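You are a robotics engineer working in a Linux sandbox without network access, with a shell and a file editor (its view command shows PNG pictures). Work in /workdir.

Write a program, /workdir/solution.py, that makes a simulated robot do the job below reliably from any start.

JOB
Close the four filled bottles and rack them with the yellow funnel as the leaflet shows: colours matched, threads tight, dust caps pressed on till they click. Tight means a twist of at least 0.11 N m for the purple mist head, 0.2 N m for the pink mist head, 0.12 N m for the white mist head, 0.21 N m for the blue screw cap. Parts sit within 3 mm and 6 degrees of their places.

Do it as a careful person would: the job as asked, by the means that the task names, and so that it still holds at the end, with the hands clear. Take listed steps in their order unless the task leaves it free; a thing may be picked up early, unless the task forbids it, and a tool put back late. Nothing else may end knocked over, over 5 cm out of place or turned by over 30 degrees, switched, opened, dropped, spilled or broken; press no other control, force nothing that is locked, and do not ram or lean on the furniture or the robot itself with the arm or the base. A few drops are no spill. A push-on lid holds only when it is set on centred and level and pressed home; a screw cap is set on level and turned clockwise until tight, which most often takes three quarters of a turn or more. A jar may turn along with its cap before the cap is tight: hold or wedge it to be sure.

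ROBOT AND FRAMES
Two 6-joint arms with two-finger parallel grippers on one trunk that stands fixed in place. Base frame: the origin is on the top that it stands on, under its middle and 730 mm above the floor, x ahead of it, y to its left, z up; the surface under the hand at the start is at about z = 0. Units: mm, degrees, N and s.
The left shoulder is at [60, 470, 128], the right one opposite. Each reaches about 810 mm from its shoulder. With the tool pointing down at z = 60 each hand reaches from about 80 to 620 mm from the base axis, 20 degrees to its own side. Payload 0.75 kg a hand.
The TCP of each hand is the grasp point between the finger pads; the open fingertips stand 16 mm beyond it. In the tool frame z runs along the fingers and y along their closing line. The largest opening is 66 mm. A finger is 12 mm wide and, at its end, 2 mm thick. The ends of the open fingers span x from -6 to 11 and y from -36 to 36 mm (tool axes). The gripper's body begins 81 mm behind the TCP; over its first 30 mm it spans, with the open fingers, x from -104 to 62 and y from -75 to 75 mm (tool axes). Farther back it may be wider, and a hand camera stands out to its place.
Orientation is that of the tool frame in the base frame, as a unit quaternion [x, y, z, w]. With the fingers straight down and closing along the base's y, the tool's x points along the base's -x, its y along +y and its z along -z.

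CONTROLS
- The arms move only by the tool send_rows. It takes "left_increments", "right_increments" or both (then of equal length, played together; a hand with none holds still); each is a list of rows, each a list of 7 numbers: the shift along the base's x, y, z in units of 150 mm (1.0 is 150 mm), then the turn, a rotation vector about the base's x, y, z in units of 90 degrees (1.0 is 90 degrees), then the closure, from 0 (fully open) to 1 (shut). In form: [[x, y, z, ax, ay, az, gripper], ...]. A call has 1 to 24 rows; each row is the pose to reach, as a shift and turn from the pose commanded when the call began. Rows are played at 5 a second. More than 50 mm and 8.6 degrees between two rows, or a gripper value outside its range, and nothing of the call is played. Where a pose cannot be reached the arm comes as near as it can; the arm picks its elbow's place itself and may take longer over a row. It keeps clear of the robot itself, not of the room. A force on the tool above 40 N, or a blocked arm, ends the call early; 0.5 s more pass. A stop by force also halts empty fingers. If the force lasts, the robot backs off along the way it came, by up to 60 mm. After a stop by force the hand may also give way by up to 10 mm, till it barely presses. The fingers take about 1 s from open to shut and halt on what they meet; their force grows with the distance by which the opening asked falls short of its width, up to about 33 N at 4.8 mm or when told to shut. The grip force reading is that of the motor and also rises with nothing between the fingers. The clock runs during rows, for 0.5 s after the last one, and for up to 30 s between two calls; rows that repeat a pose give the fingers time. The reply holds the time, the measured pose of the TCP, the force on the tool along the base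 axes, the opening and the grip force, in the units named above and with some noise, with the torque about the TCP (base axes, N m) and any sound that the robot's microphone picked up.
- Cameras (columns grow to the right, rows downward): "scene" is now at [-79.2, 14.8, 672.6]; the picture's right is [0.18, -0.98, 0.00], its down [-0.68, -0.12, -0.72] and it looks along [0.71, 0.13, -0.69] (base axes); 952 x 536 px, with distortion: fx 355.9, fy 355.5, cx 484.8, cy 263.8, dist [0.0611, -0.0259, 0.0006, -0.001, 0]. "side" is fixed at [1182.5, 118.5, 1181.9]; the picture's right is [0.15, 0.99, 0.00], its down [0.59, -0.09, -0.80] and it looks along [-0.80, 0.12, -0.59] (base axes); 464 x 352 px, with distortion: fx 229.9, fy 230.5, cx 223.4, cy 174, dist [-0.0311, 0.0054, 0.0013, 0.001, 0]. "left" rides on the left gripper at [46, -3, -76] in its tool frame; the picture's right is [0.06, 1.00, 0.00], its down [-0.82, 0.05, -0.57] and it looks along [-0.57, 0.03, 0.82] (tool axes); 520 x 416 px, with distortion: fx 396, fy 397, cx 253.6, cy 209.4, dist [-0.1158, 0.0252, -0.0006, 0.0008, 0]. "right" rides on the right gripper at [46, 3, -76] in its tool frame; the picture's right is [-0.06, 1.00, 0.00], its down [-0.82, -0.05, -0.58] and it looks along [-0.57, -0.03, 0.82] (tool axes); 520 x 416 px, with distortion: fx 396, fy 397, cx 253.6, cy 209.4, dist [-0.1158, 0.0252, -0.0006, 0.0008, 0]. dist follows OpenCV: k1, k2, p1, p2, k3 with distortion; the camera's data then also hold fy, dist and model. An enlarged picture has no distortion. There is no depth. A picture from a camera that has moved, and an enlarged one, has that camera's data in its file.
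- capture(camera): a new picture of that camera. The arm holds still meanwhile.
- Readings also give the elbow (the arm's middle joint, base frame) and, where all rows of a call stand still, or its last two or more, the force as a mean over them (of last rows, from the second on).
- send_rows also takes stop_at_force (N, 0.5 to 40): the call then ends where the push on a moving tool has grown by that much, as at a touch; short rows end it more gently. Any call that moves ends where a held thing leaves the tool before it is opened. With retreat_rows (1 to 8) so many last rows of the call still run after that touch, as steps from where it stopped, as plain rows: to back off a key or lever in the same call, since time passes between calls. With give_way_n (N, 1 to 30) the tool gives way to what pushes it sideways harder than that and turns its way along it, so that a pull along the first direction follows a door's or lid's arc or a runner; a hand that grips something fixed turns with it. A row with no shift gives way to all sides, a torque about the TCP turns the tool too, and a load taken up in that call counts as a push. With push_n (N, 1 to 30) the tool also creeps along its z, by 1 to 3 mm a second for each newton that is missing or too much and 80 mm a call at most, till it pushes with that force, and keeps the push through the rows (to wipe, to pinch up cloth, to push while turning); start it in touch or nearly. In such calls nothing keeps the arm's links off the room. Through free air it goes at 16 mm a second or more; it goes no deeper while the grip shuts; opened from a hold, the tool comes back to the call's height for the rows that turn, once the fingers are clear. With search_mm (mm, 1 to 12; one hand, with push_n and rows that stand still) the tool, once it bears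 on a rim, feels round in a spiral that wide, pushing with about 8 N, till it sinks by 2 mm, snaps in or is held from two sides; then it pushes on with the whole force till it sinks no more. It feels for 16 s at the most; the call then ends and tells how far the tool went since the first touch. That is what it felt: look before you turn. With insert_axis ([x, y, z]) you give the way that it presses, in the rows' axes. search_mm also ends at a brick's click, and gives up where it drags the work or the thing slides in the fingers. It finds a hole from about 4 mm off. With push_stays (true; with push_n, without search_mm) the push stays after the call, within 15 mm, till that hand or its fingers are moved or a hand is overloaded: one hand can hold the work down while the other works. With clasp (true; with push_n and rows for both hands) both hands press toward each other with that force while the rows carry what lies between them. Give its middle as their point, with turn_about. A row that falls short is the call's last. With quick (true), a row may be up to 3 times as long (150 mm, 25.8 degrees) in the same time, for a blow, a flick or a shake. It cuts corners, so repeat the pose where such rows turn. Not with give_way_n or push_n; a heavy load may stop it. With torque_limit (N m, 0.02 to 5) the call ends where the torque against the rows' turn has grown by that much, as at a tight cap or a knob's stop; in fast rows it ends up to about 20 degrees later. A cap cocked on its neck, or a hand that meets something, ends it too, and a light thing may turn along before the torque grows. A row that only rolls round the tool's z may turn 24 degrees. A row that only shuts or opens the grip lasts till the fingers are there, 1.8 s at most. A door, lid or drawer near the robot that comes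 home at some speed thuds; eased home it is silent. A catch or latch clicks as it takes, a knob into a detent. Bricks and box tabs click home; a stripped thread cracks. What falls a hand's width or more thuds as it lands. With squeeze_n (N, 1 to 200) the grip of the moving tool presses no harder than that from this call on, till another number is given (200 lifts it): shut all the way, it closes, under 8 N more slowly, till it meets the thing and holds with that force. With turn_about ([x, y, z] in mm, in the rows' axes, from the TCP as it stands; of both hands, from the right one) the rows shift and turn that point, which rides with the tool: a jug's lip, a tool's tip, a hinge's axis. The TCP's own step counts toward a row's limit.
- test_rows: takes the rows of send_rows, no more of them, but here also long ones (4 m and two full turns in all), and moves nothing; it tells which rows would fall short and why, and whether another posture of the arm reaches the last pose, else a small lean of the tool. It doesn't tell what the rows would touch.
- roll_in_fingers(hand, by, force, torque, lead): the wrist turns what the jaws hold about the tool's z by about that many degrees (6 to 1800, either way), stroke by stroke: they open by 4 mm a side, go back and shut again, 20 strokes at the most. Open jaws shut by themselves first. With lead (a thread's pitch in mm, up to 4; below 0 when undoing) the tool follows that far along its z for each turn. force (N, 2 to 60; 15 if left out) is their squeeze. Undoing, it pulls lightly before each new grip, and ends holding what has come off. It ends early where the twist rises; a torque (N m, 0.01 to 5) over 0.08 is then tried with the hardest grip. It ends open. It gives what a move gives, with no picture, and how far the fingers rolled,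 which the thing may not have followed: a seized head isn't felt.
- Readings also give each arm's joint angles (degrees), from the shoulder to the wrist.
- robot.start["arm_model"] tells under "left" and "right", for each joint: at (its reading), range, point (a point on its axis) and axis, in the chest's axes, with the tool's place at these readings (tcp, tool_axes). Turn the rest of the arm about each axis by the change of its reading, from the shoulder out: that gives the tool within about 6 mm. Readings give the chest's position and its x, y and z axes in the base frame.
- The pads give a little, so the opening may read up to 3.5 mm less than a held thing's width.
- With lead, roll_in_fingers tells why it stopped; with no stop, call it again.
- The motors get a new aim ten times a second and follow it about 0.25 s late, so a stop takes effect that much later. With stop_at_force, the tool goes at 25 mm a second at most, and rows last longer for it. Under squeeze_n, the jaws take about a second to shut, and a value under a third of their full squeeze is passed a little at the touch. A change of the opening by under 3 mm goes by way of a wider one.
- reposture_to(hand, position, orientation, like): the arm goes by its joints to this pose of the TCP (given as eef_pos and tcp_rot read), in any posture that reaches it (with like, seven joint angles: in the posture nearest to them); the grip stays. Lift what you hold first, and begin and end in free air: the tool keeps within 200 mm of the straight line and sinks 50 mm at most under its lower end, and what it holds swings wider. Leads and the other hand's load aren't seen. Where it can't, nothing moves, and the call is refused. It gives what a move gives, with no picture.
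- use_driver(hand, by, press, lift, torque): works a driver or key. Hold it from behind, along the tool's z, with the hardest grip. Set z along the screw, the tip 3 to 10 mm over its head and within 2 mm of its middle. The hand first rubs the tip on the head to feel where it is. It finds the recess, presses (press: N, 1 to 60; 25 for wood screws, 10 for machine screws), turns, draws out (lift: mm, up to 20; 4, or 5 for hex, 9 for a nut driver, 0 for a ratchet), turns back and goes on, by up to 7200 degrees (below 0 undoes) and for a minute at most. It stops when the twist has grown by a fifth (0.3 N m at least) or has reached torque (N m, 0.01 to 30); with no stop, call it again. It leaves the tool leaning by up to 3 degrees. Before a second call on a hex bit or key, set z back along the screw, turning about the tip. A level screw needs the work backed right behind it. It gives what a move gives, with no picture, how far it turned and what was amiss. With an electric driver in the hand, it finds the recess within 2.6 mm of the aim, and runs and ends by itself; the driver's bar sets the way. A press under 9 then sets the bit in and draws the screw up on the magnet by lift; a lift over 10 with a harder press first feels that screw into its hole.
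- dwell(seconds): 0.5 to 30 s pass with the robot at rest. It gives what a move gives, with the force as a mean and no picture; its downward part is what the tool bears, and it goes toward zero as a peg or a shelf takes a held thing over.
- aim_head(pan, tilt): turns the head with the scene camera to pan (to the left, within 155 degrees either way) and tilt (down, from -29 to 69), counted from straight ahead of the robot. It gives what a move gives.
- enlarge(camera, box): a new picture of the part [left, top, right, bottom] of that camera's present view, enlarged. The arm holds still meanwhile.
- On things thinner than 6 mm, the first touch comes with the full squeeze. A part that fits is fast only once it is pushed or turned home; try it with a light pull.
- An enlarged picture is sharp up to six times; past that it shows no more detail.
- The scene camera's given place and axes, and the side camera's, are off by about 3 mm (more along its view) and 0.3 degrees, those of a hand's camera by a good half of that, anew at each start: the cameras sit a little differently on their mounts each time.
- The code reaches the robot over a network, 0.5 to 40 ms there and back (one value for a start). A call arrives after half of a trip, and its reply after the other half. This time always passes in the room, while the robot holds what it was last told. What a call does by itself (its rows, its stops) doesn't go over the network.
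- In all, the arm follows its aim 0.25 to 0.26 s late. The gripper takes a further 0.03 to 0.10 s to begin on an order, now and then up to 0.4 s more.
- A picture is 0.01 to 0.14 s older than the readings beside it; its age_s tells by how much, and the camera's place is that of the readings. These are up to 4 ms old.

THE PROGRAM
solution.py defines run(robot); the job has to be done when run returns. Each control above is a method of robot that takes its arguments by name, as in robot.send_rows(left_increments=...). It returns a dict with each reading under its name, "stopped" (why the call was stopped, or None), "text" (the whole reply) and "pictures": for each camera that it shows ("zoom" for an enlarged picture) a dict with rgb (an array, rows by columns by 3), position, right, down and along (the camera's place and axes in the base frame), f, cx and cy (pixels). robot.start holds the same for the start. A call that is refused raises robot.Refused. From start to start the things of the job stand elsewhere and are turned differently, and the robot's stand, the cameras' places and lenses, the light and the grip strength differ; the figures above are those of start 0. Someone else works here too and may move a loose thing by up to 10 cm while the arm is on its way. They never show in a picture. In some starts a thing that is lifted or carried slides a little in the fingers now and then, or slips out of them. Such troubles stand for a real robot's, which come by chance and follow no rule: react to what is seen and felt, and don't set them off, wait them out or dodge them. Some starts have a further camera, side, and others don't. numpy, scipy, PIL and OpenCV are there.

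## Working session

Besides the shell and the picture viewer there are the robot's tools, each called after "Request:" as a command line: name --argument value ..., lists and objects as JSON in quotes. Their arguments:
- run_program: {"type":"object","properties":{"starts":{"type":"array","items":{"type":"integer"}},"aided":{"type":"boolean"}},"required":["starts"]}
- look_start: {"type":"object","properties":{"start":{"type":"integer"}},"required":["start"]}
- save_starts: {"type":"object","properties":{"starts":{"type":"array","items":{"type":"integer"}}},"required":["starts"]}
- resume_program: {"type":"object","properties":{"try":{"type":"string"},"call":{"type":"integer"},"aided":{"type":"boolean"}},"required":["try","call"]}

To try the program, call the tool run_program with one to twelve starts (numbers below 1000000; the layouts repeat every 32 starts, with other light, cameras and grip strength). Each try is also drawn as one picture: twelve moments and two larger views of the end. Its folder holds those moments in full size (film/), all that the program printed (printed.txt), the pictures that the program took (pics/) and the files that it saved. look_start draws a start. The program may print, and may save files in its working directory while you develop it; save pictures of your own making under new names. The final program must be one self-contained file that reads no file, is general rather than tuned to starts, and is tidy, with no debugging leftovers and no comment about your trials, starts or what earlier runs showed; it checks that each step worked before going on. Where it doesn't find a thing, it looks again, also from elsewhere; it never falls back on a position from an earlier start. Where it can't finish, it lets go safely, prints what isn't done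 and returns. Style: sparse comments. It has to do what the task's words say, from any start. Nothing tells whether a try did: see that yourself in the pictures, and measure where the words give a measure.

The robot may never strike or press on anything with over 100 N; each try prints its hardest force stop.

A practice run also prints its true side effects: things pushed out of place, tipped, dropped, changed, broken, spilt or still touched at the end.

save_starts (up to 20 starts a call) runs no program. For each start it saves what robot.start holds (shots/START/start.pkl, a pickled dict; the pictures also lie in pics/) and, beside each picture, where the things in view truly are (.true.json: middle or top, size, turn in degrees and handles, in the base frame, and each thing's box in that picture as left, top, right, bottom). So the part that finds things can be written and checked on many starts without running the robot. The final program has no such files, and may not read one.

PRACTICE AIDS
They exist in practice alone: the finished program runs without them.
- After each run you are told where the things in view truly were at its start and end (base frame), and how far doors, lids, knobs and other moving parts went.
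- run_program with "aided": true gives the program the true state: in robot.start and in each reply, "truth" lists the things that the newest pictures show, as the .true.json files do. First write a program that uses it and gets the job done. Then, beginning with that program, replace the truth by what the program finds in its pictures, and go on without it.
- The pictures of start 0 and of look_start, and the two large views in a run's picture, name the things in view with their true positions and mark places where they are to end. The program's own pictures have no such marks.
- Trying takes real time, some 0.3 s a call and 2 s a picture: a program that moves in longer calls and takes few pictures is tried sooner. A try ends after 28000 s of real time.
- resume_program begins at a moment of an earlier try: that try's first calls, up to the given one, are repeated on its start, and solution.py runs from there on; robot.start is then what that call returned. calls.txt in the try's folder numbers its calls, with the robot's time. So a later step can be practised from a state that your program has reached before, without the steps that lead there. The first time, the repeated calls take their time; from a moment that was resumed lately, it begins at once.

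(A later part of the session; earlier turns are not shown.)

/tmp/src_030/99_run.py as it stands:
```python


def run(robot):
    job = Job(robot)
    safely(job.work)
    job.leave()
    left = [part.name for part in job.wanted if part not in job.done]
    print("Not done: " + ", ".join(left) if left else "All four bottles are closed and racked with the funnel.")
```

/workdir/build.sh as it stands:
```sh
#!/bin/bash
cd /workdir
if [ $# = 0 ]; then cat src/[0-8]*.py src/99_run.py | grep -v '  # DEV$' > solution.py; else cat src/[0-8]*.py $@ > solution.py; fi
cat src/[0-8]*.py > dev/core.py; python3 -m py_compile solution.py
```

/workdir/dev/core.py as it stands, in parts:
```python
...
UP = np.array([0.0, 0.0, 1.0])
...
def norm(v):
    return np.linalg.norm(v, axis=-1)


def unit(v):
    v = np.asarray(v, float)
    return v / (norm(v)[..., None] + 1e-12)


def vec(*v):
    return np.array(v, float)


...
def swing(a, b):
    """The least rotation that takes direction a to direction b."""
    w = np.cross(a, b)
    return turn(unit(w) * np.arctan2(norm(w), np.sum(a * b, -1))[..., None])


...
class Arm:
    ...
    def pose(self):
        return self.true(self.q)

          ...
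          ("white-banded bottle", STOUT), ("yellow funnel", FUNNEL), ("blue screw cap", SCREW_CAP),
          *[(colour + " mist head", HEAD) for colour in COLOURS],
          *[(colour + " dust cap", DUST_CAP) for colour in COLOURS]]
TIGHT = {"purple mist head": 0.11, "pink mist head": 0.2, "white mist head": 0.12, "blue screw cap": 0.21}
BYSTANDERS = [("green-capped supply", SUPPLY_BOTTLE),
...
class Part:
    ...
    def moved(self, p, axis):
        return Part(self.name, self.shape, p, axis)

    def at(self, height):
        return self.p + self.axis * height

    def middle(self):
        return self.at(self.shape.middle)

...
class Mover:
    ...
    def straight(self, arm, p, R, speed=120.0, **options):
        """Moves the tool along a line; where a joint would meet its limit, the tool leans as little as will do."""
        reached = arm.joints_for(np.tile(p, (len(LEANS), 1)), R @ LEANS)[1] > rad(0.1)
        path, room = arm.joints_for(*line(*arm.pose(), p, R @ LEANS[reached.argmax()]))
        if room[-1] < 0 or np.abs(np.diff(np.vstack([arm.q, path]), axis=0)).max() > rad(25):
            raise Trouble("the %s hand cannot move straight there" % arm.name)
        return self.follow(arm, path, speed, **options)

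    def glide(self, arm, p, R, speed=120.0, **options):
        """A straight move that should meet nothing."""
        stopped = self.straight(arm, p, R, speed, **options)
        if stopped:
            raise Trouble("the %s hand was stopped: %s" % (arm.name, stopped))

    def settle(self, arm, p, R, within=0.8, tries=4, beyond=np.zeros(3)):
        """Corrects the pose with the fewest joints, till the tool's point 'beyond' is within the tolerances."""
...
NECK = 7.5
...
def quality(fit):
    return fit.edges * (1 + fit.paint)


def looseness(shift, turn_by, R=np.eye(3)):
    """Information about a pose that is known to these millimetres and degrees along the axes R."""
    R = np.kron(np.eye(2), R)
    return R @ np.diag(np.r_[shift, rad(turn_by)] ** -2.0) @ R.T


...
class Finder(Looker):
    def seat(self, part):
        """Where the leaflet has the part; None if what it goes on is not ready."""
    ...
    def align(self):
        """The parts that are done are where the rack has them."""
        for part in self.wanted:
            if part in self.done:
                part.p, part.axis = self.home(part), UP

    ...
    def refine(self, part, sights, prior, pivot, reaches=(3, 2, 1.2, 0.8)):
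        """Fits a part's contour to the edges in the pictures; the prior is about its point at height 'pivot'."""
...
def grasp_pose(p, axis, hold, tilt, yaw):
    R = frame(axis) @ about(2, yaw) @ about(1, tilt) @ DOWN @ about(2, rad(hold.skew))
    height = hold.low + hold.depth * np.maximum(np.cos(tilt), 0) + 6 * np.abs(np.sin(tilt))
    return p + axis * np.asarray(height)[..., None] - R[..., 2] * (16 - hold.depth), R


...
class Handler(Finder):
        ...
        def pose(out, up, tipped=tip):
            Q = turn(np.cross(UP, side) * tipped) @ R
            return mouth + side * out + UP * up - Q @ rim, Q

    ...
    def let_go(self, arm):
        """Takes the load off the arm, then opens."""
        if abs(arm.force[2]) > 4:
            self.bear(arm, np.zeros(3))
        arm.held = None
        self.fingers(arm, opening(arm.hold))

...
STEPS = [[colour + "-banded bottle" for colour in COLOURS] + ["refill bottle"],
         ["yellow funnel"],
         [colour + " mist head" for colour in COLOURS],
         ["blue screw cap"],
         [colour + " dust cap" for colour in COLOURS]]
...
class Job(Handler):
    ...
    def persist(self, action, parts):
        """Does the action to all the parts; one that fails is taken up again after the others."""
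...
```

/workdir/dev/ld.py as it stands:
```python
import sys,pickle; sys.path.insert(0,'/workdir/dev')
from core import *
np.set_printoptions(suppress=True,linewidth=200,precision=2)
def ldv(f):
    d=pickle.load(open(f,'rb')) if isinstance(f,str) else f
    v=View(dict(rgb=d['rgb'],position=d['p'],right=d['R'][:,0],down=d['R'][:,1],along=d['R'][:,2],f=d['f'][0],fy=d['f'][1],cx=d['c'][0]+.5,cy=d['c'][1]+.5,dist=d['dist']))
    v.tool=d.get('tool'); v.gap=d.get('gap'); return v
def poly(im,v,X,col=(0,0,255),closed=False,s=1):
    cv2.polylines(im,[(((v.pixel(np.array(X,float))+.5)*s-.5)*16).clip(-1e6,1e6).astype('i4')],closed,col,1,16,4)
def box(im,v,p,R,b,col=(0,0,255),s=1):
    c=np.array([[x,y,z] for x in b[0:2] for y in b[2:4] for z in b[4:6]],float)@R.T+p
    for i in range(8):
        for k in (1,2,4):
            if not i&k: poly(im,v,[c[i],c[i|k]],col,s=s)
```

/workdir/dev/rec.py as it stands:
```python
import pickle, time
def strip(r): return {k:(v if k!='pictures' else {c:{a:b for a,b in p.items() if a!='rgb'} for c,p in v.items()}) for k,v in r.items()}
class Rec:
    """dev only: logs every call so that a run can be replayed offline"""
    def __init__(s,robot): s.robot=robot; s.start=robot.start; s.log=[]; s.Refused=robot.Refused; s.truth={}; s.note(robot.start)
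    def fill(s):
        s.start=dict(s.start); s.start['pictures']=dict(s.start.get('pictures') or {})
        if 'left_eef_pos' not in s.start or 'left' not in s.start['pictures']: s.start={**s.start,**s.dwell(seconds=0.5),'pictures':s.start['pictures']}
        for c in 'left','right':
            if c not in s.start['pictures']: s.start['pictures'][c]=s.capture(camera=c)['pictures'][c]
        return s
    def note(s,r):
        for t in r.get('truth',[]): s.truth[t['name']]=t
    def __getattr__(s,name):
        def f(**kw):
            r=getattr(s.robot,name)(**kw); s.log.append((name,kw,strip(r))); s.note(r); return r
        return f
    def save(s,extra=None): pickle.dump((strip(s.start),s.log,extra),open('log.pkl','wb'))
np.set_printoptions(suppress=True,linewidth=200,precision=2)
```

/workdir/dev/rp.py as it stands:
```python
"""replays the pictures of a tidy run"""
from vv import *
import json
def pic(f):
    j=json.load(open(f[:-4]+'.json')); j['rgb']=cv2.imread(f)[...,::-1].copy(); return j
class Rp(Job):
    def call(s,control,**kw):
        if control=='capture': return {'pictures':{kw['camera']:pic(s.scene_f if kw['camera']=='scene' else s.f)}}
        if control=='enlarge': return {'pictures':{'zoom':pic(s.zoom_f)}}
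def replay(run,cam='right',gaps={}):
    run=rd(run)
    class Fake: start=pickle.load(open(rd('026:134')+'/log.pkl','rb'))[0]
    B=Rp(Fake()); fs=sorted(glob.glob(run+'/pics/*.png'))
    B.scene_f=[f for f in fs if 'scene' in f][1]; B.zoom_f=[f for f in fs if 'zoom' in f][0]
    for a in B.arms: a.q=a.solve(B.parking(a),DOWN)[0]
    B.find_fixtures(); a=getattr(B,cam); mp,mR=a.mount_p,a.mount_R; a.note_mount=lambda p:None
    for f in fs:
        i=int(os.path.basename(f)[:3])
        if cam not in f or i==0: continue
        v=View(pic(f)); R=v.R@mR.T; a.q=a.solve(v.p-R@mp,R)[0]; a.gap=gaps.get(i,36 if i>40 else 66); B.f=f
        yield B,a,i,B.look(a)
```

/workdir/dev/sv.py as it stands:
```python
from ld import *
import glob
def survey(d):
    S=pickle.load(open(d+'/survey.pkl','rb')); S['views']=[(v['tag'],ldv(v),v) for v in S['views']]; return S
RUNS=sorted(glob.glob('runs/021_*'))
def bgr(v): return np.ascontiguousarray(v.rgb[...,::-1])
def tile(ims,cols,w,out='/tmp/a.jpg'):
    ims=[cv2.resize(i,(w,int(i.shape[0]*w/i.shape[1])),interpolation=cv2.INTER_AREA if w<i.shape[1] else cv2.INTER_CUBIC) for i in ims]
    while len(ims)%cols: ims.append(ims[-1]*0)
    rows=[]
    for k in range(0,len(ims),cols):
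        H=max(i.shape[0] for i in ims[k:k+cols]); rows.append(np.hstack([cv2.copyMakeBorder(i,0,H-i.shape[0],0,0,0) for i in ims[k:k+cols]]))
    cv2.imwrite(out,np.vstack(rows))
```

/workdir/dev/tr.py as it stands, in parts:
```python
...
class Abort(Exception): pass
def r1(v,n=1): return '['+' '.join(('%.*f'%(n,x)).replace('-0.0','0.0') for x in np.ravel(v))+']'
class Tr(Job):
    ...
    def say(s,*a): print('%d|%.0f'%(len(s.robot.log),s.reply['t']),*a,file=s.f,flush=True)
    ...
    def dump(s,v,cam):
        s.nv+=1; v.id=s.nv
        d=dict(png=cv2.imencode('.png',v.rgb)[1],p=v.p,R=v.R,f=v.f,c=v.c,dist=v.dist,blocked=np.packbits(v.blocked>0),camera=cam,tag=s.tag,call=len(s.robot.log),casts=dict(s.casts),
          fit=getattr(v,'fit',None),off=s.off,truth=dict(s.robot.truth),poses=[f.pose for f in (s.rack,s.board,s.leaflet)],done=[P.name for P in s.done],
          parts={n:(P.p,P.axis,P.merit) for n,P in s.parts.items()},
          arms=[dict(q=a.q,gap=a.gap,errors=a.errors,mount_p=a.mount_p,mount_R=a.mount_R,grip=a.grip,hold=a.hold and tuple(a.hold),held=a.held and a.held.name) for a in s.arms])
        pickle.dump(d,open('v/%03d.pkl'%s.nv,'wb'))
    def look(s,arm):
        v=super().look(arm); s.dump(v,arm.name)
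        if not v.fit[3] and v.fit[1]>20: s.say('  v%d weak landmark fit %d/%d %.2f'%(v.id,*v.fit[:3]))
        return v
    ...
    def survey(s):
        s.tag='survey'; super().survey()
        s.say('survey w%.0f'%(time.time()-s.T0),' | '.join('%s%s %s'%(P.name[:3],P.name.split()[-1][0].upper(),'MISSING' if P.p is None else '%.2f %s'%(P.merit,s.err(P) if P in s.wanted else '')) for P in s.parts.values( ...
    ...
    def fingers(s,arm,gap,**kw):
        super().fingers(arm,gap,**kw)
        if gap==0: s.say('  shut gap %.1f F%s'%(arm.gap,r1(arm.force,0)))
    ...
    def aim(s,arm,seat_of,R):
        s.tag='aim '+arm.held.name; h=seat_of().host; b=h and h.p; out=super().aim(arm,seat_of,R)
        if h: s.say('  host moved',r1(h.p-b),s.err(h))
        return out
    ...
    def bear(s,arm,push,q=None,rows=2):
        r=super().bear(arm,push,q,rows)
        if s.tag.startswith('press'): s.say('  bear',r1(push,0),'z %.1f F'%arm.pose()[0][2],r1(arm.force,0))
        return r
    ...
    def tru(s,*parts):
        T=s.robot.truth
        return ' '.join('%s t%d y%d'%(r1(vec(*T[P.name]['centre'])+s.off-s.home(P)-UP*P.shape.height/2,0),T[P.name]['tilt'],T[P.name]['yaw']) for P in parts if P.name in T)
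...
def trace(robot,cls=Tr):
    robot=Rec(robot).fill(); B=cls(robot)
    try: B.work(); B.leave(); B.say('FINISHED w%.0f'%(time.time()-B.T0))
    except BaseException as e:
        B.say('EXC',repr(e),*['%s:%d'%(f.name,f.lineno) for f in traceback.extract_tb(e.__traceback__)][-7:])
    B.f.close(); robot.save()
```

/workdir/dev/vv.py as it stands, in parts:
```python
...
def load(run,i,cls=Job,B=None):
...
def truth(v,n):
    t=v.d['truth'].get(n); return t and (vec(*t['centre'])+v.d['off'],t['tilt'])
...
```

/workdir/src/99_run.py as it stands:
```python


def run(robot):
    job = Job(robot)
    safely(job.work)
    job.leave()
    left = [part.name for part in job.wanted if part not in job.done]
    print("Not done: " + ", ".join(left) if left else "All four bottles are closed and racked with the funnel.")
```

```bash
cd /workdir && cat > /tmp/t3.py <<'E'
import sys; sys.path.insert(0,'/workdir/dev')
from vv import *
from multiprocessing import Pool
def tags(run):
    out=[]
    for f in sorted(glob.glob(run+'/v/*.pkl')):
        d=pickle.load(open(f,'rb')); out.append((int(f[-7:-4]),d['tag'],d['camera'],d['call']))
    return out
def sunk(B,P,views,home):
    P.p,P.axis=home,UP
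    sights=B.sights(P,views,10)
    sights=[(v,[t for t in th if t is not B.seat(P).host]) for v,th in sights]
    fits=[B.refine(P.moved(home+s,UP),sights,looseness((4,4,4),(1,1,1)),P.shape.middle,(2.5,1.5,1,.7)) for s in vec(*itertools.product((-2,2),(-2,2),(0,4.5)))]
    f=max(fits,key=quality); return f.part.middle()-P.middle(),quality(f)
def one(run):
    T=tags(run); o=[]
    for n in TIGHT:
        s=[t for t in T if t[1]=='screw '+n]; c=[t for t in T if t[1]=='confirm '+n and s and t[0]>s[-1][0]]
        if not s or not c: continue
        B,v1=load(run,s[-1][0]); B,vs=load(run,c[0][0]-1); B,v2=load(run,c[0][0]); P=B.parts[n]
        if B.seat(P) is None: continue
        home=B.home(P); t=truth(v2,n); e=t[0]-home-UP*P.shape.height/2
        r=[sunk(B,P,vv,home) for vv in ([v1],[v2],[v1,v2],[v2,vs],[v1,v2,vs])]
        o.append((run[5:],n[:3],e,r))
        print(run[5:],n[:3],np.round(e),'|',' | '.join('%s %.2f'%(np.round(d,1),q) for d,q in r),file=open('/tmp/t3.log','a'))
    return o
if __name__=='__main__':
    open('/tmp/t3.log','w')
    R=sum(Pool(2).map(one,sorted(glob.glob('runs/02[789]_*')+glob.glob('runs/030_*')),1),[])
    pickle.dump(R,open('/tmp/t3.pkl','wb'))
    for k,nm in enumerate(['close','far','both','far+scene','all']):
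        for c in 'pur','pin','whi','blu':
            D=np.array([np.r_[r[3][k][0],r[3][k][1]] for r in R if r[1]==c])
            print(nm,c,len(D),'z mean %.2f sd %.2f max %.2f min %.2f'%(D[:,2].mean(),D[:,2].std(),D[:,2].max(),D[:,2].min()),'lat max %.1f'%norm(D[:,:2]).max(),'q min %.2f'%D[:,3].min())
E
time ./py /tmp/t3.py
```

```text
close pur 26 z mean 0.01 sd 0.30 max 0.63 min -0.69 lat max 1.4 q min 1.31
close pin 31 z mean 0.28 sd 0.41 max 0.96 min -0.58 lat max 1.5 q min 1.25
close whi 26 z mean 0.37 sd 0.42 max 1.63 min -0.40 lat max 1.8 q min 0.74
close blu 29 z mean -1.02 sd 0.34 max -0.56 min -1.96 lat max 4.3 q min 0.44
far pur 26 z mean -0.31 sd 0.71 max 1.34 min -1.21 lat max 1.4 q min 1.24
far pin 31 z mean 0.14 sd 0.84 max 1.75 min -1.02 lat max 1.6 q min 1.10
far whi 26 z mean 0.08 sd 1.03 max 3.76 min -1.21 lat max 1.4 q min 0.65
far blu 29 z mean -1.01 sd 0.74 max 0.08 min -2.62 lat max 3.8 q min 0.26
both pur 26 z mean 0.12 sd 0.42 max 0.93 min -0.95 lat max 1.5 q min 1.39
both pin 31 z mean 0.30 sd 0.38 max 1.13 min -0.91 lat max 1.6 q min 1.04
both whi 26 z mean 0.51 sd 0.45 max 1.25 min -0.50 lat max 1.2 q min 0.78
both blu 29 z mean -1.07 sd 0.47 max -0.33 min -2.43 lat max 3.6 q min 0.25
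far+scene pur 26 z mean 0.80 sd 0.80 max 2.15 min -1.38 lat max 1.0 q min 1.31
far+scene pin 31 z mean 0.66 sd 0.51 max 1.95 min -0.17 lat max 1.6 q min 1.19
far+scene whi 26 z mean 0.94 sd 0.35 max 1.69 min 0.24 lat max 1.5 q min 0.82
far+scene blu 29 z mean -0.19 sd 0.94 max 3.75 min -1.66 lat max 3.6 q min 0.25
all pur 26 z mean 0.37 sd 0.33 max 1.20 min -0.40 lat max 1.3 q min 1.36
all pin 31 z mean 0.57 sd 0.35 max 1.43 min -0.06 lat max 1.5 q min 1.14
all whi 26 z mean 0.85 sd 0.20 max 1.46 min 0.45 lat max 1.4 q min 0.88
all blu 29 z mean -0.58 sd 0.50 max 0.81 min -2.38 lat max 3.6 q min 0.24
real	1m50.450s
user	3m10.154s
sys	0m3.679s
```

```bash
cd /workdir && cat > /tmp/t4.py <<'E'
import sys; sys.path.insert(0,'/workdir/dev')
from rp import *
from t3 import tags,sunk
from multiprocessing import Pool
def offset(B,P,v,lo=(4,4,1)):
    seat=B.seat(P); H=seat.host; P.p,P.axis=seat.p,UP
    sights=[(w,[t for t in th if t is not H]) for w,th in B.sights(P,[v],10)]
    fits=[B.refine(P.moved(seat.p+s,UP),sights,looseness(lo,(2,2,1)),P.shape.middle,(2.5,1.5,1,.7)) for s in vec(*itertools.product((-4,0,4),(-4,0,4),(0,)))]
    f=max(fits,key=quality); P.p,P.axis=f.part.p,f.part.axis
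    g=B.refine(H,B.sights(H,[v]),looseness((1.2,1.2,.5),(2,2,1)),20,(2.5,1.5,1,.7))
    rim=seat.rise-NECK
    return P.at(rim)-g.part.at(H.shape.height-NECK),P.at(rim)-H.at(H.shape.height-NECK),quality(f),g.edges
def one(run):
    T=tags(run); o=[]
    for n in TIGHT:
        s=[t for t in T if t[1]=='screw '+n]
        if not s: continue
        a=[t for t in T if t[1]=='aim '+n and t[0]<s[0][0]]
        if not a: continue
        B,v=load(run,a[-1][0]); P=B.parts[n]
        if v.arm is None or v.arm.held: continue
        o.append((run[5:],n[:3],a[-1][0])+offset(B,P,v))
    return o
if __name__=='__main__':
    R=sum(Pool(2).map(one,sorted(glob.glob('runs/02[78]_*')+glob.glob('runs/030_*')),1),[])
    for c in 'pur','pin','whi','blu':
        for k in 3,4:
            D=np.array([r[k] for r in R if r[1]==c]); print(c,k,len(D),'lat sorted',np.sort(norm(D[:,:2]))[[len(D)//2,-4,-3,-2,-1]],'z',D[:,2].mean().round(2),D[:,2].std().round(2),D[:,2].max().round(2))
    V={}
    for B,a,i,v in replay('033:297',gaps={204:20,208:20,259:20,262:20}):
        V[i]=v
        if i==199:
            for n in STEPS[0]: B.done.add(B.parts[n])
            B.align()
        if i in (216,227,241): print(i,offset(B,B.parts['purple mist head'],v))
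        if i==272: print(i,offset(B,B.parts['pink mist head'],v))
        for j,k,c in (241,244,'purple'),(294,297,'pink'),(351,354,'white'):
            if i==k: P=B.parts[c+' mist head']; print(c,[sunk(B,P,vv,B.home(P)) for vv in ([V[j]],[V[k]],[V[j],V[k]])])
        if i>354: break
E
cp /tmp/t3.py dev/t3.py; time ./py /tmp/t4.py; cat dev/hk.py | head -60
```

```text
pur 3 9 lat sorted [0.19 0.28 0.3  0.32 0.5 ] z -0.15 0.07 -0.05
pur 4 9 lat sorted [0.8  0.98 1.17 1.27 1.51] z -0.13 0.08 -0.02
pin 3 9 lat sorted [0.23 0.26 0.27 0.27 0.32] z 0.08 0.07 0.22
pin 4 9 lat sorted [0.89 0.93 0.94 1.14 1.19] z 0.09 0.07 0.22
whi 3 9 lat sorted [0.21 0.24 0.27 0.31 0.49] z 0.15 0.08 0.27
whi 4 9 lat sorted [0.7  0.85 0.88 0.97 1.07] z 0.13 0.08 0.24
blu 3 9 lat sorted [1.56 1.66 2.09 2.76 2.78] z -0.76 0.18 -0.57
blu 4 9 lat sorted [1.17 1.22 1.36 1.42 1.44] z -0.75 0.17 -0.57
216 (array([0.51, 3.86, 0.64]), array([1.4 , 3.98, 0.65]), np.float64(1.3597645481164806), np.float64(0.9144977071721212))
227 (array([-1.1 ,  2.42,  0.42]), array([-1.19,  1.79,  0.45]), np.float64(1.5283885988203822), np.float64(0.849826508990161))
241 (array([ 0.99, -3.16,  0.13]), array([ 1.5 , -2.16,  0.18]), np.float64(1.4178559559720856), np.float64(0.9124097510534488))
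purple [(array([ 1.36, -2.19,  4.98]), np.float64(1.4161512856450944)), (array([ 1.34, -2.27,  4.71]), np.float64(1.4506730209867253)), (array([ 1.38, -2.21,  4.83]), np.float64(1.4939689578876691))]
272 (array([-0.05, -0.02,  0.04]), array([-0.1 ,  0.5 ,  0.06]), np.float64(1.4756019878733557), np.float64(0.7981623488526466))
pink [(array([0.56, 0.28, 0.94]), np.float64(1.383796823020313)), (array([ 0.79,  0.39, -0.03]), np.float64(1.2142575594332747)), (array([0.54, 0.31, 0.95]), np.float64(1.3840900028693233))]
white [(array([0.5 , 0.56, 0.55]), np.float64(0.9576686708101059)), (array([-0.79,  0.78,  3.89]), np.float64(0.761109904931803)), (array([0.34, 0.55, 0.86]), np.float64(1.0769151293723354))]
import pickle,sys,glob,numpy as np
for run in sorted(glob.glob('runs/%s_start*'%sys.argv[1])):
    try: st,log,ex=pickle.load(open(run+'/log.pkl','rb'))
    except: continue
    out=[]
    for i in range(1,len(log)):
        n,kw,r=log[i]; r0=log[i-1][2]
        if n!='send_rows': continue
        h='left' if 'left_increments' in kw else 'right'
        g0=None
        for j in range(i-1,0,-1):
            if h+'_finger_gap' in log[j][2]: g0=log[j][2][h+'_finger_gap']; r0=log[j][2]; break
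        if g0 and r[h+'_finger_gap']-g0>6 and g0<27 and g0>15:
            p=np.array(r[h+'_eef_pos'])
            T={x['name']:x for x in r.get('truth',[])}; T0={x['name']:x for x in r0.get('truth',[])}
            c=[k for k in T if k in T0 and ('mist' in k or 'cap' in k) and 'centre' in T[k] and np.hypot(*(np.array(T0[k]['centre'])-p)[:2])<16 and abs(T0[k]['centre'][2]-p[2])<50]
            for k in c[-1:]:
                d=np.hypot(*(np.array(T[k]['centre'])-T0[k]['centre'])[:2])
                out.append('%d:%s%s g%.1f d%.0f t%d%s'%(i+1,k[:2],k.split()[1][0],g0,d,T[k]['tilt'],'!!' if d>2.9 else ''))
    print(run[-2:],' | '.join(out))
real	0m24.873s
user	0m30.159s
sys	0m2.458s
```

```bash
cd /workdir && cat > dev/xe.py <<'E'
class X(Tr):
    LIMIT=1300
    def offset(s,P,v):
        seat=s.seat(P); H=seat.host; old=P.p,P.axis; P.p,P.axis=seat.p,UP
        sights=[(w,[t for t in th if t is not H]) for w,th in s.sights(P,[v],10)]
        fits=[s.refine(P.moved(seat.p+d,UP),sights,looseness((4,4,3),(2,2,1)),P.shape.middle,(2.5,1.5,1,.7)) for d in vec(*itertools.product((-3,3),(-3,3),(0,6)))]
        f=max(fits,key=quality); P.p,P.axis=f.part.p,f.part.axis
        g=s.refine(H,s.sights(H,[v]),looseness((1.2,1.2,.5),(2,2,1)),20,(2.5,1.5,1,.7)); rim=seat.rise-NECK
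        o=P.at(rim)-g.part.at(H.shape.height-NECK); P.p,P.axis=old
        return o
    def hook_on(s,arm,seat,p,R,att):
        P=arm.held; H=seat.host; mouth=NECK; seat_of=lambda:s.seat(P); out=unit((seat.p-arm.shoulder)*(1,1,0)); t0=time.time()
        for k in range(40):
            if time.time()-t0>s.BUDGET: break
            d=[3,-3,4,-4,2.2,-2.2,5,-5][k%8]
            ok=Job.hook_on(s,arm,seat,p+out*d,R,(k//8)*2)
            left=arm.pose()[0][2]-p[2]; F=arm.force.copy(); pressed=''
            if not ok and left>3:
                s.bear(arm,-UP*12); pressed='pressed to %.1f'%(arm.pose()[0][2]-p[2]); s.bear(arm,np.zeros(3))
                ok=arm.pose()[0][2]-p[2]<2.5
            s.tag='held '+P.name; v=s.look(arm); line='TRIAL %s d %.1f %s left %.1f F%s %s | held v%d %s %s'%(P.name[:3],d,ok,left,r1(F,0),pressed,v.id,r1(s.offset(P,v)),s.tru(H,P))
            if ok:
                s.let_go(arm); s.tag='loose '+P.name; P.p,P.axis=seat.p,UP; v=s.look(arm); o=s.offset(P,v); line+=' | loose v%d %s %s'%(v.id,r1(o),s.tru(H,P))
                q,Q=arm.pose(); c,_=grasp_pose(seat.p+o*(1,1,0),UP,arm.hold,0.,0.); s.settle(arm,c+UP*o[2].clip(0,6),swing(Q[:,2],-UP)@Q,1.)
                Job.fingers(s,arm,0,squeeze_n=arm.hold.squeeze); q,Q=arm.pose(); arm.held=P; arm.grip=((seat.p+UP*o[2].clip(0,6)-q)@Q*(1,0,1),UP@Q)
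            s.glide(arm,arm.pose()[0]+UP*14,arm.pose()[1],40); s.tag='lifted '+P.name; v=s.look(arm); line+=' | lifted v%d F%s %s'%(v.id,r1(arm.force,0),s.tru(H))
            s.say(line)
            if s.robot.truth[H.name]['centre'][2]+s.off[2]-s.home(H)[2]-H.shape.height/2>4:
                for a in (0,1):
                  for sg in (1,-1):
                    q,Q=arm.pose(); s.straight(arm,q+np.eye(3)[a]*sg*14,Q,60,free=False); s.look(arm); s.say('  wiggle',s.tru(H,P),r1(arm.force,0)); s.straight(arm,q,Q,60,free=False)
                s.look(arm); s.say('  after',s.tru(H,P))
                if s.robot.truth[H.name]['centre'][2]+s.off[2]-s.home(H)[2]-H.shape.height/2>4: raise Abort('stuck')
            s.glide(arm,p+UP*(mouth+14),R,60); p,R=s.aim(arm,seat_of,R)
        return Job.hook_on(s,arm,seat,p,R,att)
    def work(s):
        s.survey(); s.BUDGET=330
        for b,c in ('purple-banded bottle','purple mist head'),('refill bottle','blue screw cap'):
            s.persist(s.install,[s.parts[b]])
            s.persist(s.install,[s.parts[c]])
def run(robot): trace(robot,X)
E
./build.sh dev/rec.py dev/tr.py dev/xe.py
```

```text
(no output)
```

Request:
run_program --starts '[297,291,288,294]' --aided true

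```text
start 297: the program ran to its end; ended at 522 s after 454 calls; force stops 0; side effects: rf purple head is still touched; picture: runs/034_start297/film.png
truly, at the start (base frame, mm): yellow funnel middle [430.0, -402.0, 30.0], turned 9.0 degrees; purple-banded bottle middle [337.0, 2.0, 54.0], turned -13.0 degrees; pink-banded bottle middle [260.0, -1.0, 46.0], turned -91.0 degrees; white-banded bottle middle [252.0, 169.0, 47.0], turned -166.0 degrees; refill bottle middle [401.0, 32.0, 78.0], turned -90.0 degrees; purple mist head middle [405.0, -195.0, 74.0], turned -90.0 degrees; pink mist head middle [405.0, -250.0, 74.0], turned -90.0 degrees; white mist head middle [405.0, -140.0, 74.0], turned -90.0 degrees; white dust cap middle [360.0, -91.0, 19.0], turned 80.0 degrees; blue screw cap middle [487.0, 31.0, 8.0], turned 106.0 degrees; flip lid of the solution bottle middle [444.0, -489.0, 163.0], turned to -0.0 degrees (shut 0.0, open 150.0); teal cap middle [444.0, -489.0, 153.0], turned 160.0 degrees; purple spray button middle [339.0, -473.0, 107.0], slid to -0.0 (shut 0.0, open 5.0); purple spray head middle [339.0, -473.0, 75.0], turned -30.0 degrees; pink spray button middle [282.0, -482.0, 107.0], slid to -0.0 (shut 0.0, open 5.0); sprayer board middle [365.0, -140.0, 47.0], turned -90.0 degrees
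truly, at the end (base frame, mm): yellow funnel middle [430.0, -402.0, 30.0], turned 9.0 degrees; purple-banded bottle middle [214.0, -90.0, 54.0], turned -34.0 degrees; pink-banded bottle middle [260.0, 0.0, 46.0], turned -91.0 degrees; white-banded bottle middle [252.0, 169.0, 47.0], turned -166.0 degrees; refill bottle middle [401.0, 32.0, 78.0], turned -90.0 degrees; purple mist head middle [214.0, -91.0, 91.0], turned -71.0 degrees; purple dust cap middle [493.0, -91.0, 11.0], turned 143.0 degrees; pink mist head middle [405.0, -250.0, 74.0], turned -90.0 degrees; pink dust cap middle [239.0, -392.0, 11.0], turned 103.0 degrees; white mist head middle [405.0, -140.0, 74.0], turned -90.0 degrees; white dust cap middle [360.0, -91.0, 19.0], turned 80.0 degrees; blue screw cap middle [487.0, 31.0, 8.0], turned 106.0 degrees; bottle rack middle [210.0, -140.0, 16.0], turned -90.0 degrees; sprayer board middle [365.0, -140.0, 47.0], turned -90.0 degrees; green spray button middle [330.0, 370.0, 109.0], slid to -0.0 (shut 0.0, open 5.0); blue spray button middle [220.0, 350.0, 107.0], slid to -0.0 (shut 0.0, open 5.0)
truly, parts that move: flip lid of the solution bottle turns from 0 (shut) to 150 (open) degrees: -0 at the start, -0 to -0 on the way, -0 at the end; purple spray button slides from 0 (shut) to 5 (open) mm: -0 at the start, -0 to -0 on the way, -0 at the end; pink spray button slides from 0 (shut) to 5 (open) mm: -0 at the start, -0 to -0 on the way, -0 at the end; white spray button slides from 0 (shut) to 5 (open) mm: -0 at the start, -0 to -0 on the way, -0 at the end; green spray button slides from 0 (shut) to 5 (open) mm: -0 at the start, -0 to -0 on the way, -0 at the end; blue spray button slides from 0 (shut) to 5 (open) mm: -0 at the start, -0 to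 -0 on the way, -0 at the end

start 291: the program ran to its end; ended at 455 s after 309 calls; force stops 0; side effects: rf stock cap is still touched; picture: runs/034_start291/film.png
truly, at the start (base frame, mm): yellow funnel middle [486.0, -174.0, 30.0], turned 18.0 degrees; purple-banded bottle middle [475.0, -317.0, 46.0], turned -161.0 degrees; pink-banded bottle middle [498.0, 18.0, 46.0], turned -100.0 degrees; white-banded bottle middle [309.0, -183.0, 55.0], turned 165.0 degrees; refill bottle middle [391.0, 60.0, 78.0], turned 103.0 degrees; purple mist head middle [405.0, -145.0, 74.0], turned -90.0 degrees; purple dust cap middle [393.0, -26.0, 19.0], turned 51.0 degrees; pink mist head middle [405.0, -200.0, 74.0], turned -90.0 degrees; pink dust cap middle [495.0, -109.0, 11.0], turned -85.0 degrees; white mist head middle [405.0, -90.0, 74.0], turned -90.0 degrees; white dust cap middle [278.0, -66.0, 11.0], turned 95.0 degrees; blue screw cap middle [239.0, 184.0, 8.0], turned -62.0 degrees; flip lid of the solution bottle middle [444.0, -439.0, 163.0], turned to -0.0 degrees (shut 0.0, open 150.0); teal cap middle [444.0, -439.0, 153.0], turned 160.0 degrees; purple spray button middle [339.0, -423.0, 107.0], slid to -0.0 (shut 0.0, open 5.0); purple spray head middle [339.0, -423.0, 75.0], turned -30.0 degrees
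truly, at the end (base frame, mm): yellow funnel middle [486.0, -174.0, 30.0], turned 18.0 degrees; purple-banded bottle middle [214.0, -39.0, 54.0], turned -122.0 degrees; pink-banded bottle middle [498.0, 18.0, 46.0], turned -100.0 degrees; white-banded bottle middle [309.0, -183.0, 55.0], turned 165.0 degrees; refill bottle middle [213.0, 36.0, 84.0], turned 157.0 degrees; purple mist head middle [214.0, -39.0, 69.0], turned 115.0 degrees; purple dust cap middle [393.0, -26.0, 19.0], turned 51.0 degrees; pink mist head middle [405.0, -200.0, 74.0], turned -90.0 degrees; white mist head middle [405.0, -90.0, 74.0], turned -90.0 degrees; white dust cap middle [278.0, -66.0, 11.0], turned 95.0 degrees; blue screw cap middle [213.0, 35.0, 153.0], turned -74.0 degrees; bottle rack middle [210.0, -90.0, 16.0], turned -90.0 degrees; pink spray button middle [282.0, -432.0, 107.0], slid to -0.0 (shut 0.0, open 5.0); flip lid of the solution bottle middle [444.0, -439.0, 163.0], turned to -0.0 degrees (shut 0.0, open 150.0); purple spray button middle [339.0, -423.0, 107.0], slid to -0.0 (shut 0.0, open 5.0); pink spray head middle [282.0, -432.0, 75.0], turned -140.0 degrees
truly, parts that move: flip lid of the solution bottle turns from 0 (shut) to 150 (open) degrees: -0 at the start, -0 to -0 on the way, -0 at the end; purple spray button slides from 0 (shut) to 5 (open) mm: -0 at the start, -0 to -0 on the way, -0 at the end; pink spray button slides from 0 (shut) to 5 (open) mm: -0 at the start, -0 to -0 on the way, -0 at the end; green spray button slides from 0 (shut) to 5 (open) mm: -0 at the start, -0 to -0 on the way, -0 at the end; blue spray button slides from 0 (shut) to 5 (open) mm: -0 at the start, -0 to -0 on the way, -0 at the end; white spray button slides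 from 0 (shut) to 5 (open) mm: -0 at the start, -0 to -0 on the way, -0 at the end

start 288: the program ran to its end; ended at 449 s after 304 calls; force stops 0; side effects: rf stock cap is still touched; picture: runs/034_start288/film.png
truly, at the start (base frame, mm): yellow funnel middle [339.0, -322.0, 30.0], turned -82.0 degrees; purple-banded bottle middle [496.0, 78.0, 46.0], turned -45.0 degrees; pink-banded bottle middle [502.0, -121.0, 46.0], turned -4.0 degrees; white-banded bottle middle [331.0, 82.0, 55.0], turned -112.0 degrees; refill bottle middle [242.0, 213.0, 70.0], turned -116.0 degrees; purple mist head middle [405.0, -145.0, 74.0], turned -90.0 degrees; purple dust cap middle [475.0, 10.0, 11.0], turned -102.0 degrees; pink mist head middle [405.0, -200.0, 74.0], turned -90.0 degrees; pink dust cap middle [478.0, -177.0, 11.0], turned 31.0 degrees; white mist head middle [405.0, -90.0, 74.0], turned -90.0 degrees; white dust cap middle [359.0, -77.0, 19.0], turned 100.0 degrees; blue screw cap middle [388.0, 14.0, 16.0], turned -16.0 degrees; purple spray button middle [339.0, -423.0, 107.0], slid to -0.0 (shut 0.0, open 5.0); flip lid of the solution bottle middle [444.0, -439.0, 163.0], turned to -0.0 degrees (shut 0.0, open 150.0); pink spray button middle [282.0, -432.0, 107.0], slid to -0.0 (shut 0.0, open 5.0); teal cap middle [444.0, -439.0, 153.0], turned 160.0 degrees
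truly, at the end (base frame, mm): yellow funnel middle [339.0, -322.0, 30.0], turned -82.0 degrees; purple-banded bottle middle [215.0, -40.0, 54.0], turned -73.0 degrees; pink-banded bottle middle [502.0, -121.0, 46.0], turned -4.0 degrees; white-banded bottle middle [331.0, 82.0, 55.0], turned -112.0 degrees; refill bottle middle [214.0, 37.0, 89.0], turned -104.0 degrees; purple mist head middle [215.0, -40.0, 69.0], turned 125.0 degrees; pink mist head middle [405.0, -200.0, 74.0], turned -90.0 degrees; white mist head middle [405.0, -90.0, 74.0], turned -90.0 degrees; white dust cap middle [359.0, -77.0, 19.0], turned 100.0 degrees; blue screw cap middle [214.0, 39.0, 157.0], turned 34.0 degrees; bottle rack middle [210.0, -90.0, 16.0], turned -90.0 degrees; green spray button middle [330.0, 420.0, 109.0], slid to -0.0 (shut 0.0, open 5.0); blue spray button middle [220.0, 400.0, 107.0], slid to -0.0 (shut 0.0, open 5.0); green spray head middle [330.0, 420.0, 77.0], turned -120.0 degrees; sprayer board middle [365.0, -90.0, 47.0], turned -90.0 degrees; blue spray head middle [220.0, 400.0, 75.0], turned 0.0 degrees
truly, parts that move: purple spray button slides from 0 (shut) to 5 (open) mm: -0 at the start, -0 to -0 on the way, -0 at the end; flip lid of the solution bottle turns from 0 (shut) to 150 (open) degrees: -0 at the start, -0 to -0 on the way, -0 at the end; pink spray button slides from 0 (shut) to 5 (open) mm: -0 at the start, -0 to -0 on the way, -0 at the end; blue spray button slides from 0 (shut) to 5 (open) mm: -0 at the start, -0 to -0 on the way, -0 at the end; green spray button slides from 0 (shut) to 5 (open) mm: -0 at the start, -0 to -0 on the way, -0 at the end; white spray button slides from 0 (shut) to 5 (open) mm: -0 at the start,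 -0 to -0 on the way, -0 at the end
the fingers did not close on the purple mist head
the left hand was stopped: stopped in row 4 (left hand): the held thing left the tool; the commanded pose is now the measured one

start 294: the program ran to its end; ended at 650 s after 478 calls; force stops 0; side effects: none; picture: runs/034_start294/film.png
truly, at the start (base frame, mm): yellow funnel middle [313.0, -423.0, 30.0], turned 13.0 degrees; purple-banded bottle middle [498.0, -335.0, 46.0], turned -135.0 degrees; pink-banded bottle middle [486.0, -180.0, 46.0], turned 154.0 degrees; white-banded bottle middle [191.0, 56.0, 47.0], turned -35.0 degrees; refill bottle middle [495.0, -8.0, 70.0], turned -81.0 degrees; purple mist head middle [405.0, -245.0, 74.0], turned -90.0 degrees; pink mist head middle [405.0, -300.0, 74.0], turned -90.0 degrees; white mist head middle [405.0, -190.0, 74.0], turned -90.0 degrees; blue screw cap middle [454.0, -430.0, 8.0], turned -67.0 degrees; lab beaker middle [480.0, 470.0, 48.0], turned -160.0 degrees; green spray button middle [330.0, 320.0, 109.0], slid to -0.0 (shut 0.0, open 5.0); green spray head middle [330.0, 320.0, 77.0], turned -120.0 degrees; green-topped spray bottle middle [330.0, 320.0, 47.0], turned -120.0 degrees; sponge middle [240.0, 470.0, 16.0]; flip lid of the solution bottle middle [444.0, -539.0, 163.0], turned to -0.0 degrees (shut 0.0, open 150.0); small white funnel middle [480.0, 320.0, 30.0], turned 180.0 degrees
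truly, at the end (base frame, mm): yellow funnel middle [313.0, -423.0, 30.0], turned 13.0 degrees; purple-banded bottle middle [214.0, -140.0, 54.0], turned -97.0 degrees; pink-banded bottle middle [486.0, -180.0, 46.0], turned 154.0 degrees; white-banded bottle middle [191.0, 56.0, 47.0], turned -35.0 degrees; refill bottle middle [214.0, -66.0, 78.0], turned -111.0 degrees; purple mist head middle [214.0, -140.0, 69.0], turned 128.0 degrees; purple dust cap middle [326.0, -172.0, 19.0], turned -21.0 degrees; pink mist head middle [405.0, -300.0, 74.0], turned -90.0 degrees; pink dust cap middle [270.0, -405.0, 10.0], turned 90.0 degrees; white dust cap middle [346.0, 0.0, 19.0], turned -159.0 degrees; blue screw cap middle [214.0, -66.0, 147.0], turned -6.0 degrees; bottle rack middle [210.0, -190.0, 16.0], turned -90.0 degrees; sprayer board middle [365.0, -190.0, 47.0], turned -90.0 degrees; green spray button middle [330.0, 320.0, 109.0], slid to -0.0 (shut 0.0, open 5.0); green spray head middle [330.0, 320.0, 77.0], turned -120.0 degrees; blue spray button middle [220.0, 300.0, 107.0], slid to -0.0 (shut 0.0, open 5.0)
truly, parts that move: green spray button slides from 0 (shut) to 5 (open) mm: -0 at the start, -0 to -0 on the way, -0 at the end; flip lid of the solution bottle turns from 0 (shut) to 150 (open) degrees: -0 at the start, -0 to -0 on the way, -0 at the end; purple spray button slides from 0 (shut) to 5 (open) mm: -0 at the start, -0 to -0 on the way, -0 at the end; pink spray button slides from 0 (shut) to 5 (open) mm: -0 at the start, -0 to -0 on the way, -0 at the end; white spray button slides from 0 (shut) to 5 (open) mm: -0 at the start, -0 to -0 on the way, -0 at the end; blue spray button slides from 0 (shut) to 5 (open) mm: -0 at the start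, -0 to -0 on the way, -0 at the end; dip tube of the purple head turns from -32 (shut) to 32 (open) degrees: -0.1 at the start, -0.1 to -0.1 on the way, -0.1 at the end
the refill bottle does not go onto its seat
the refill bottle has shifted
```

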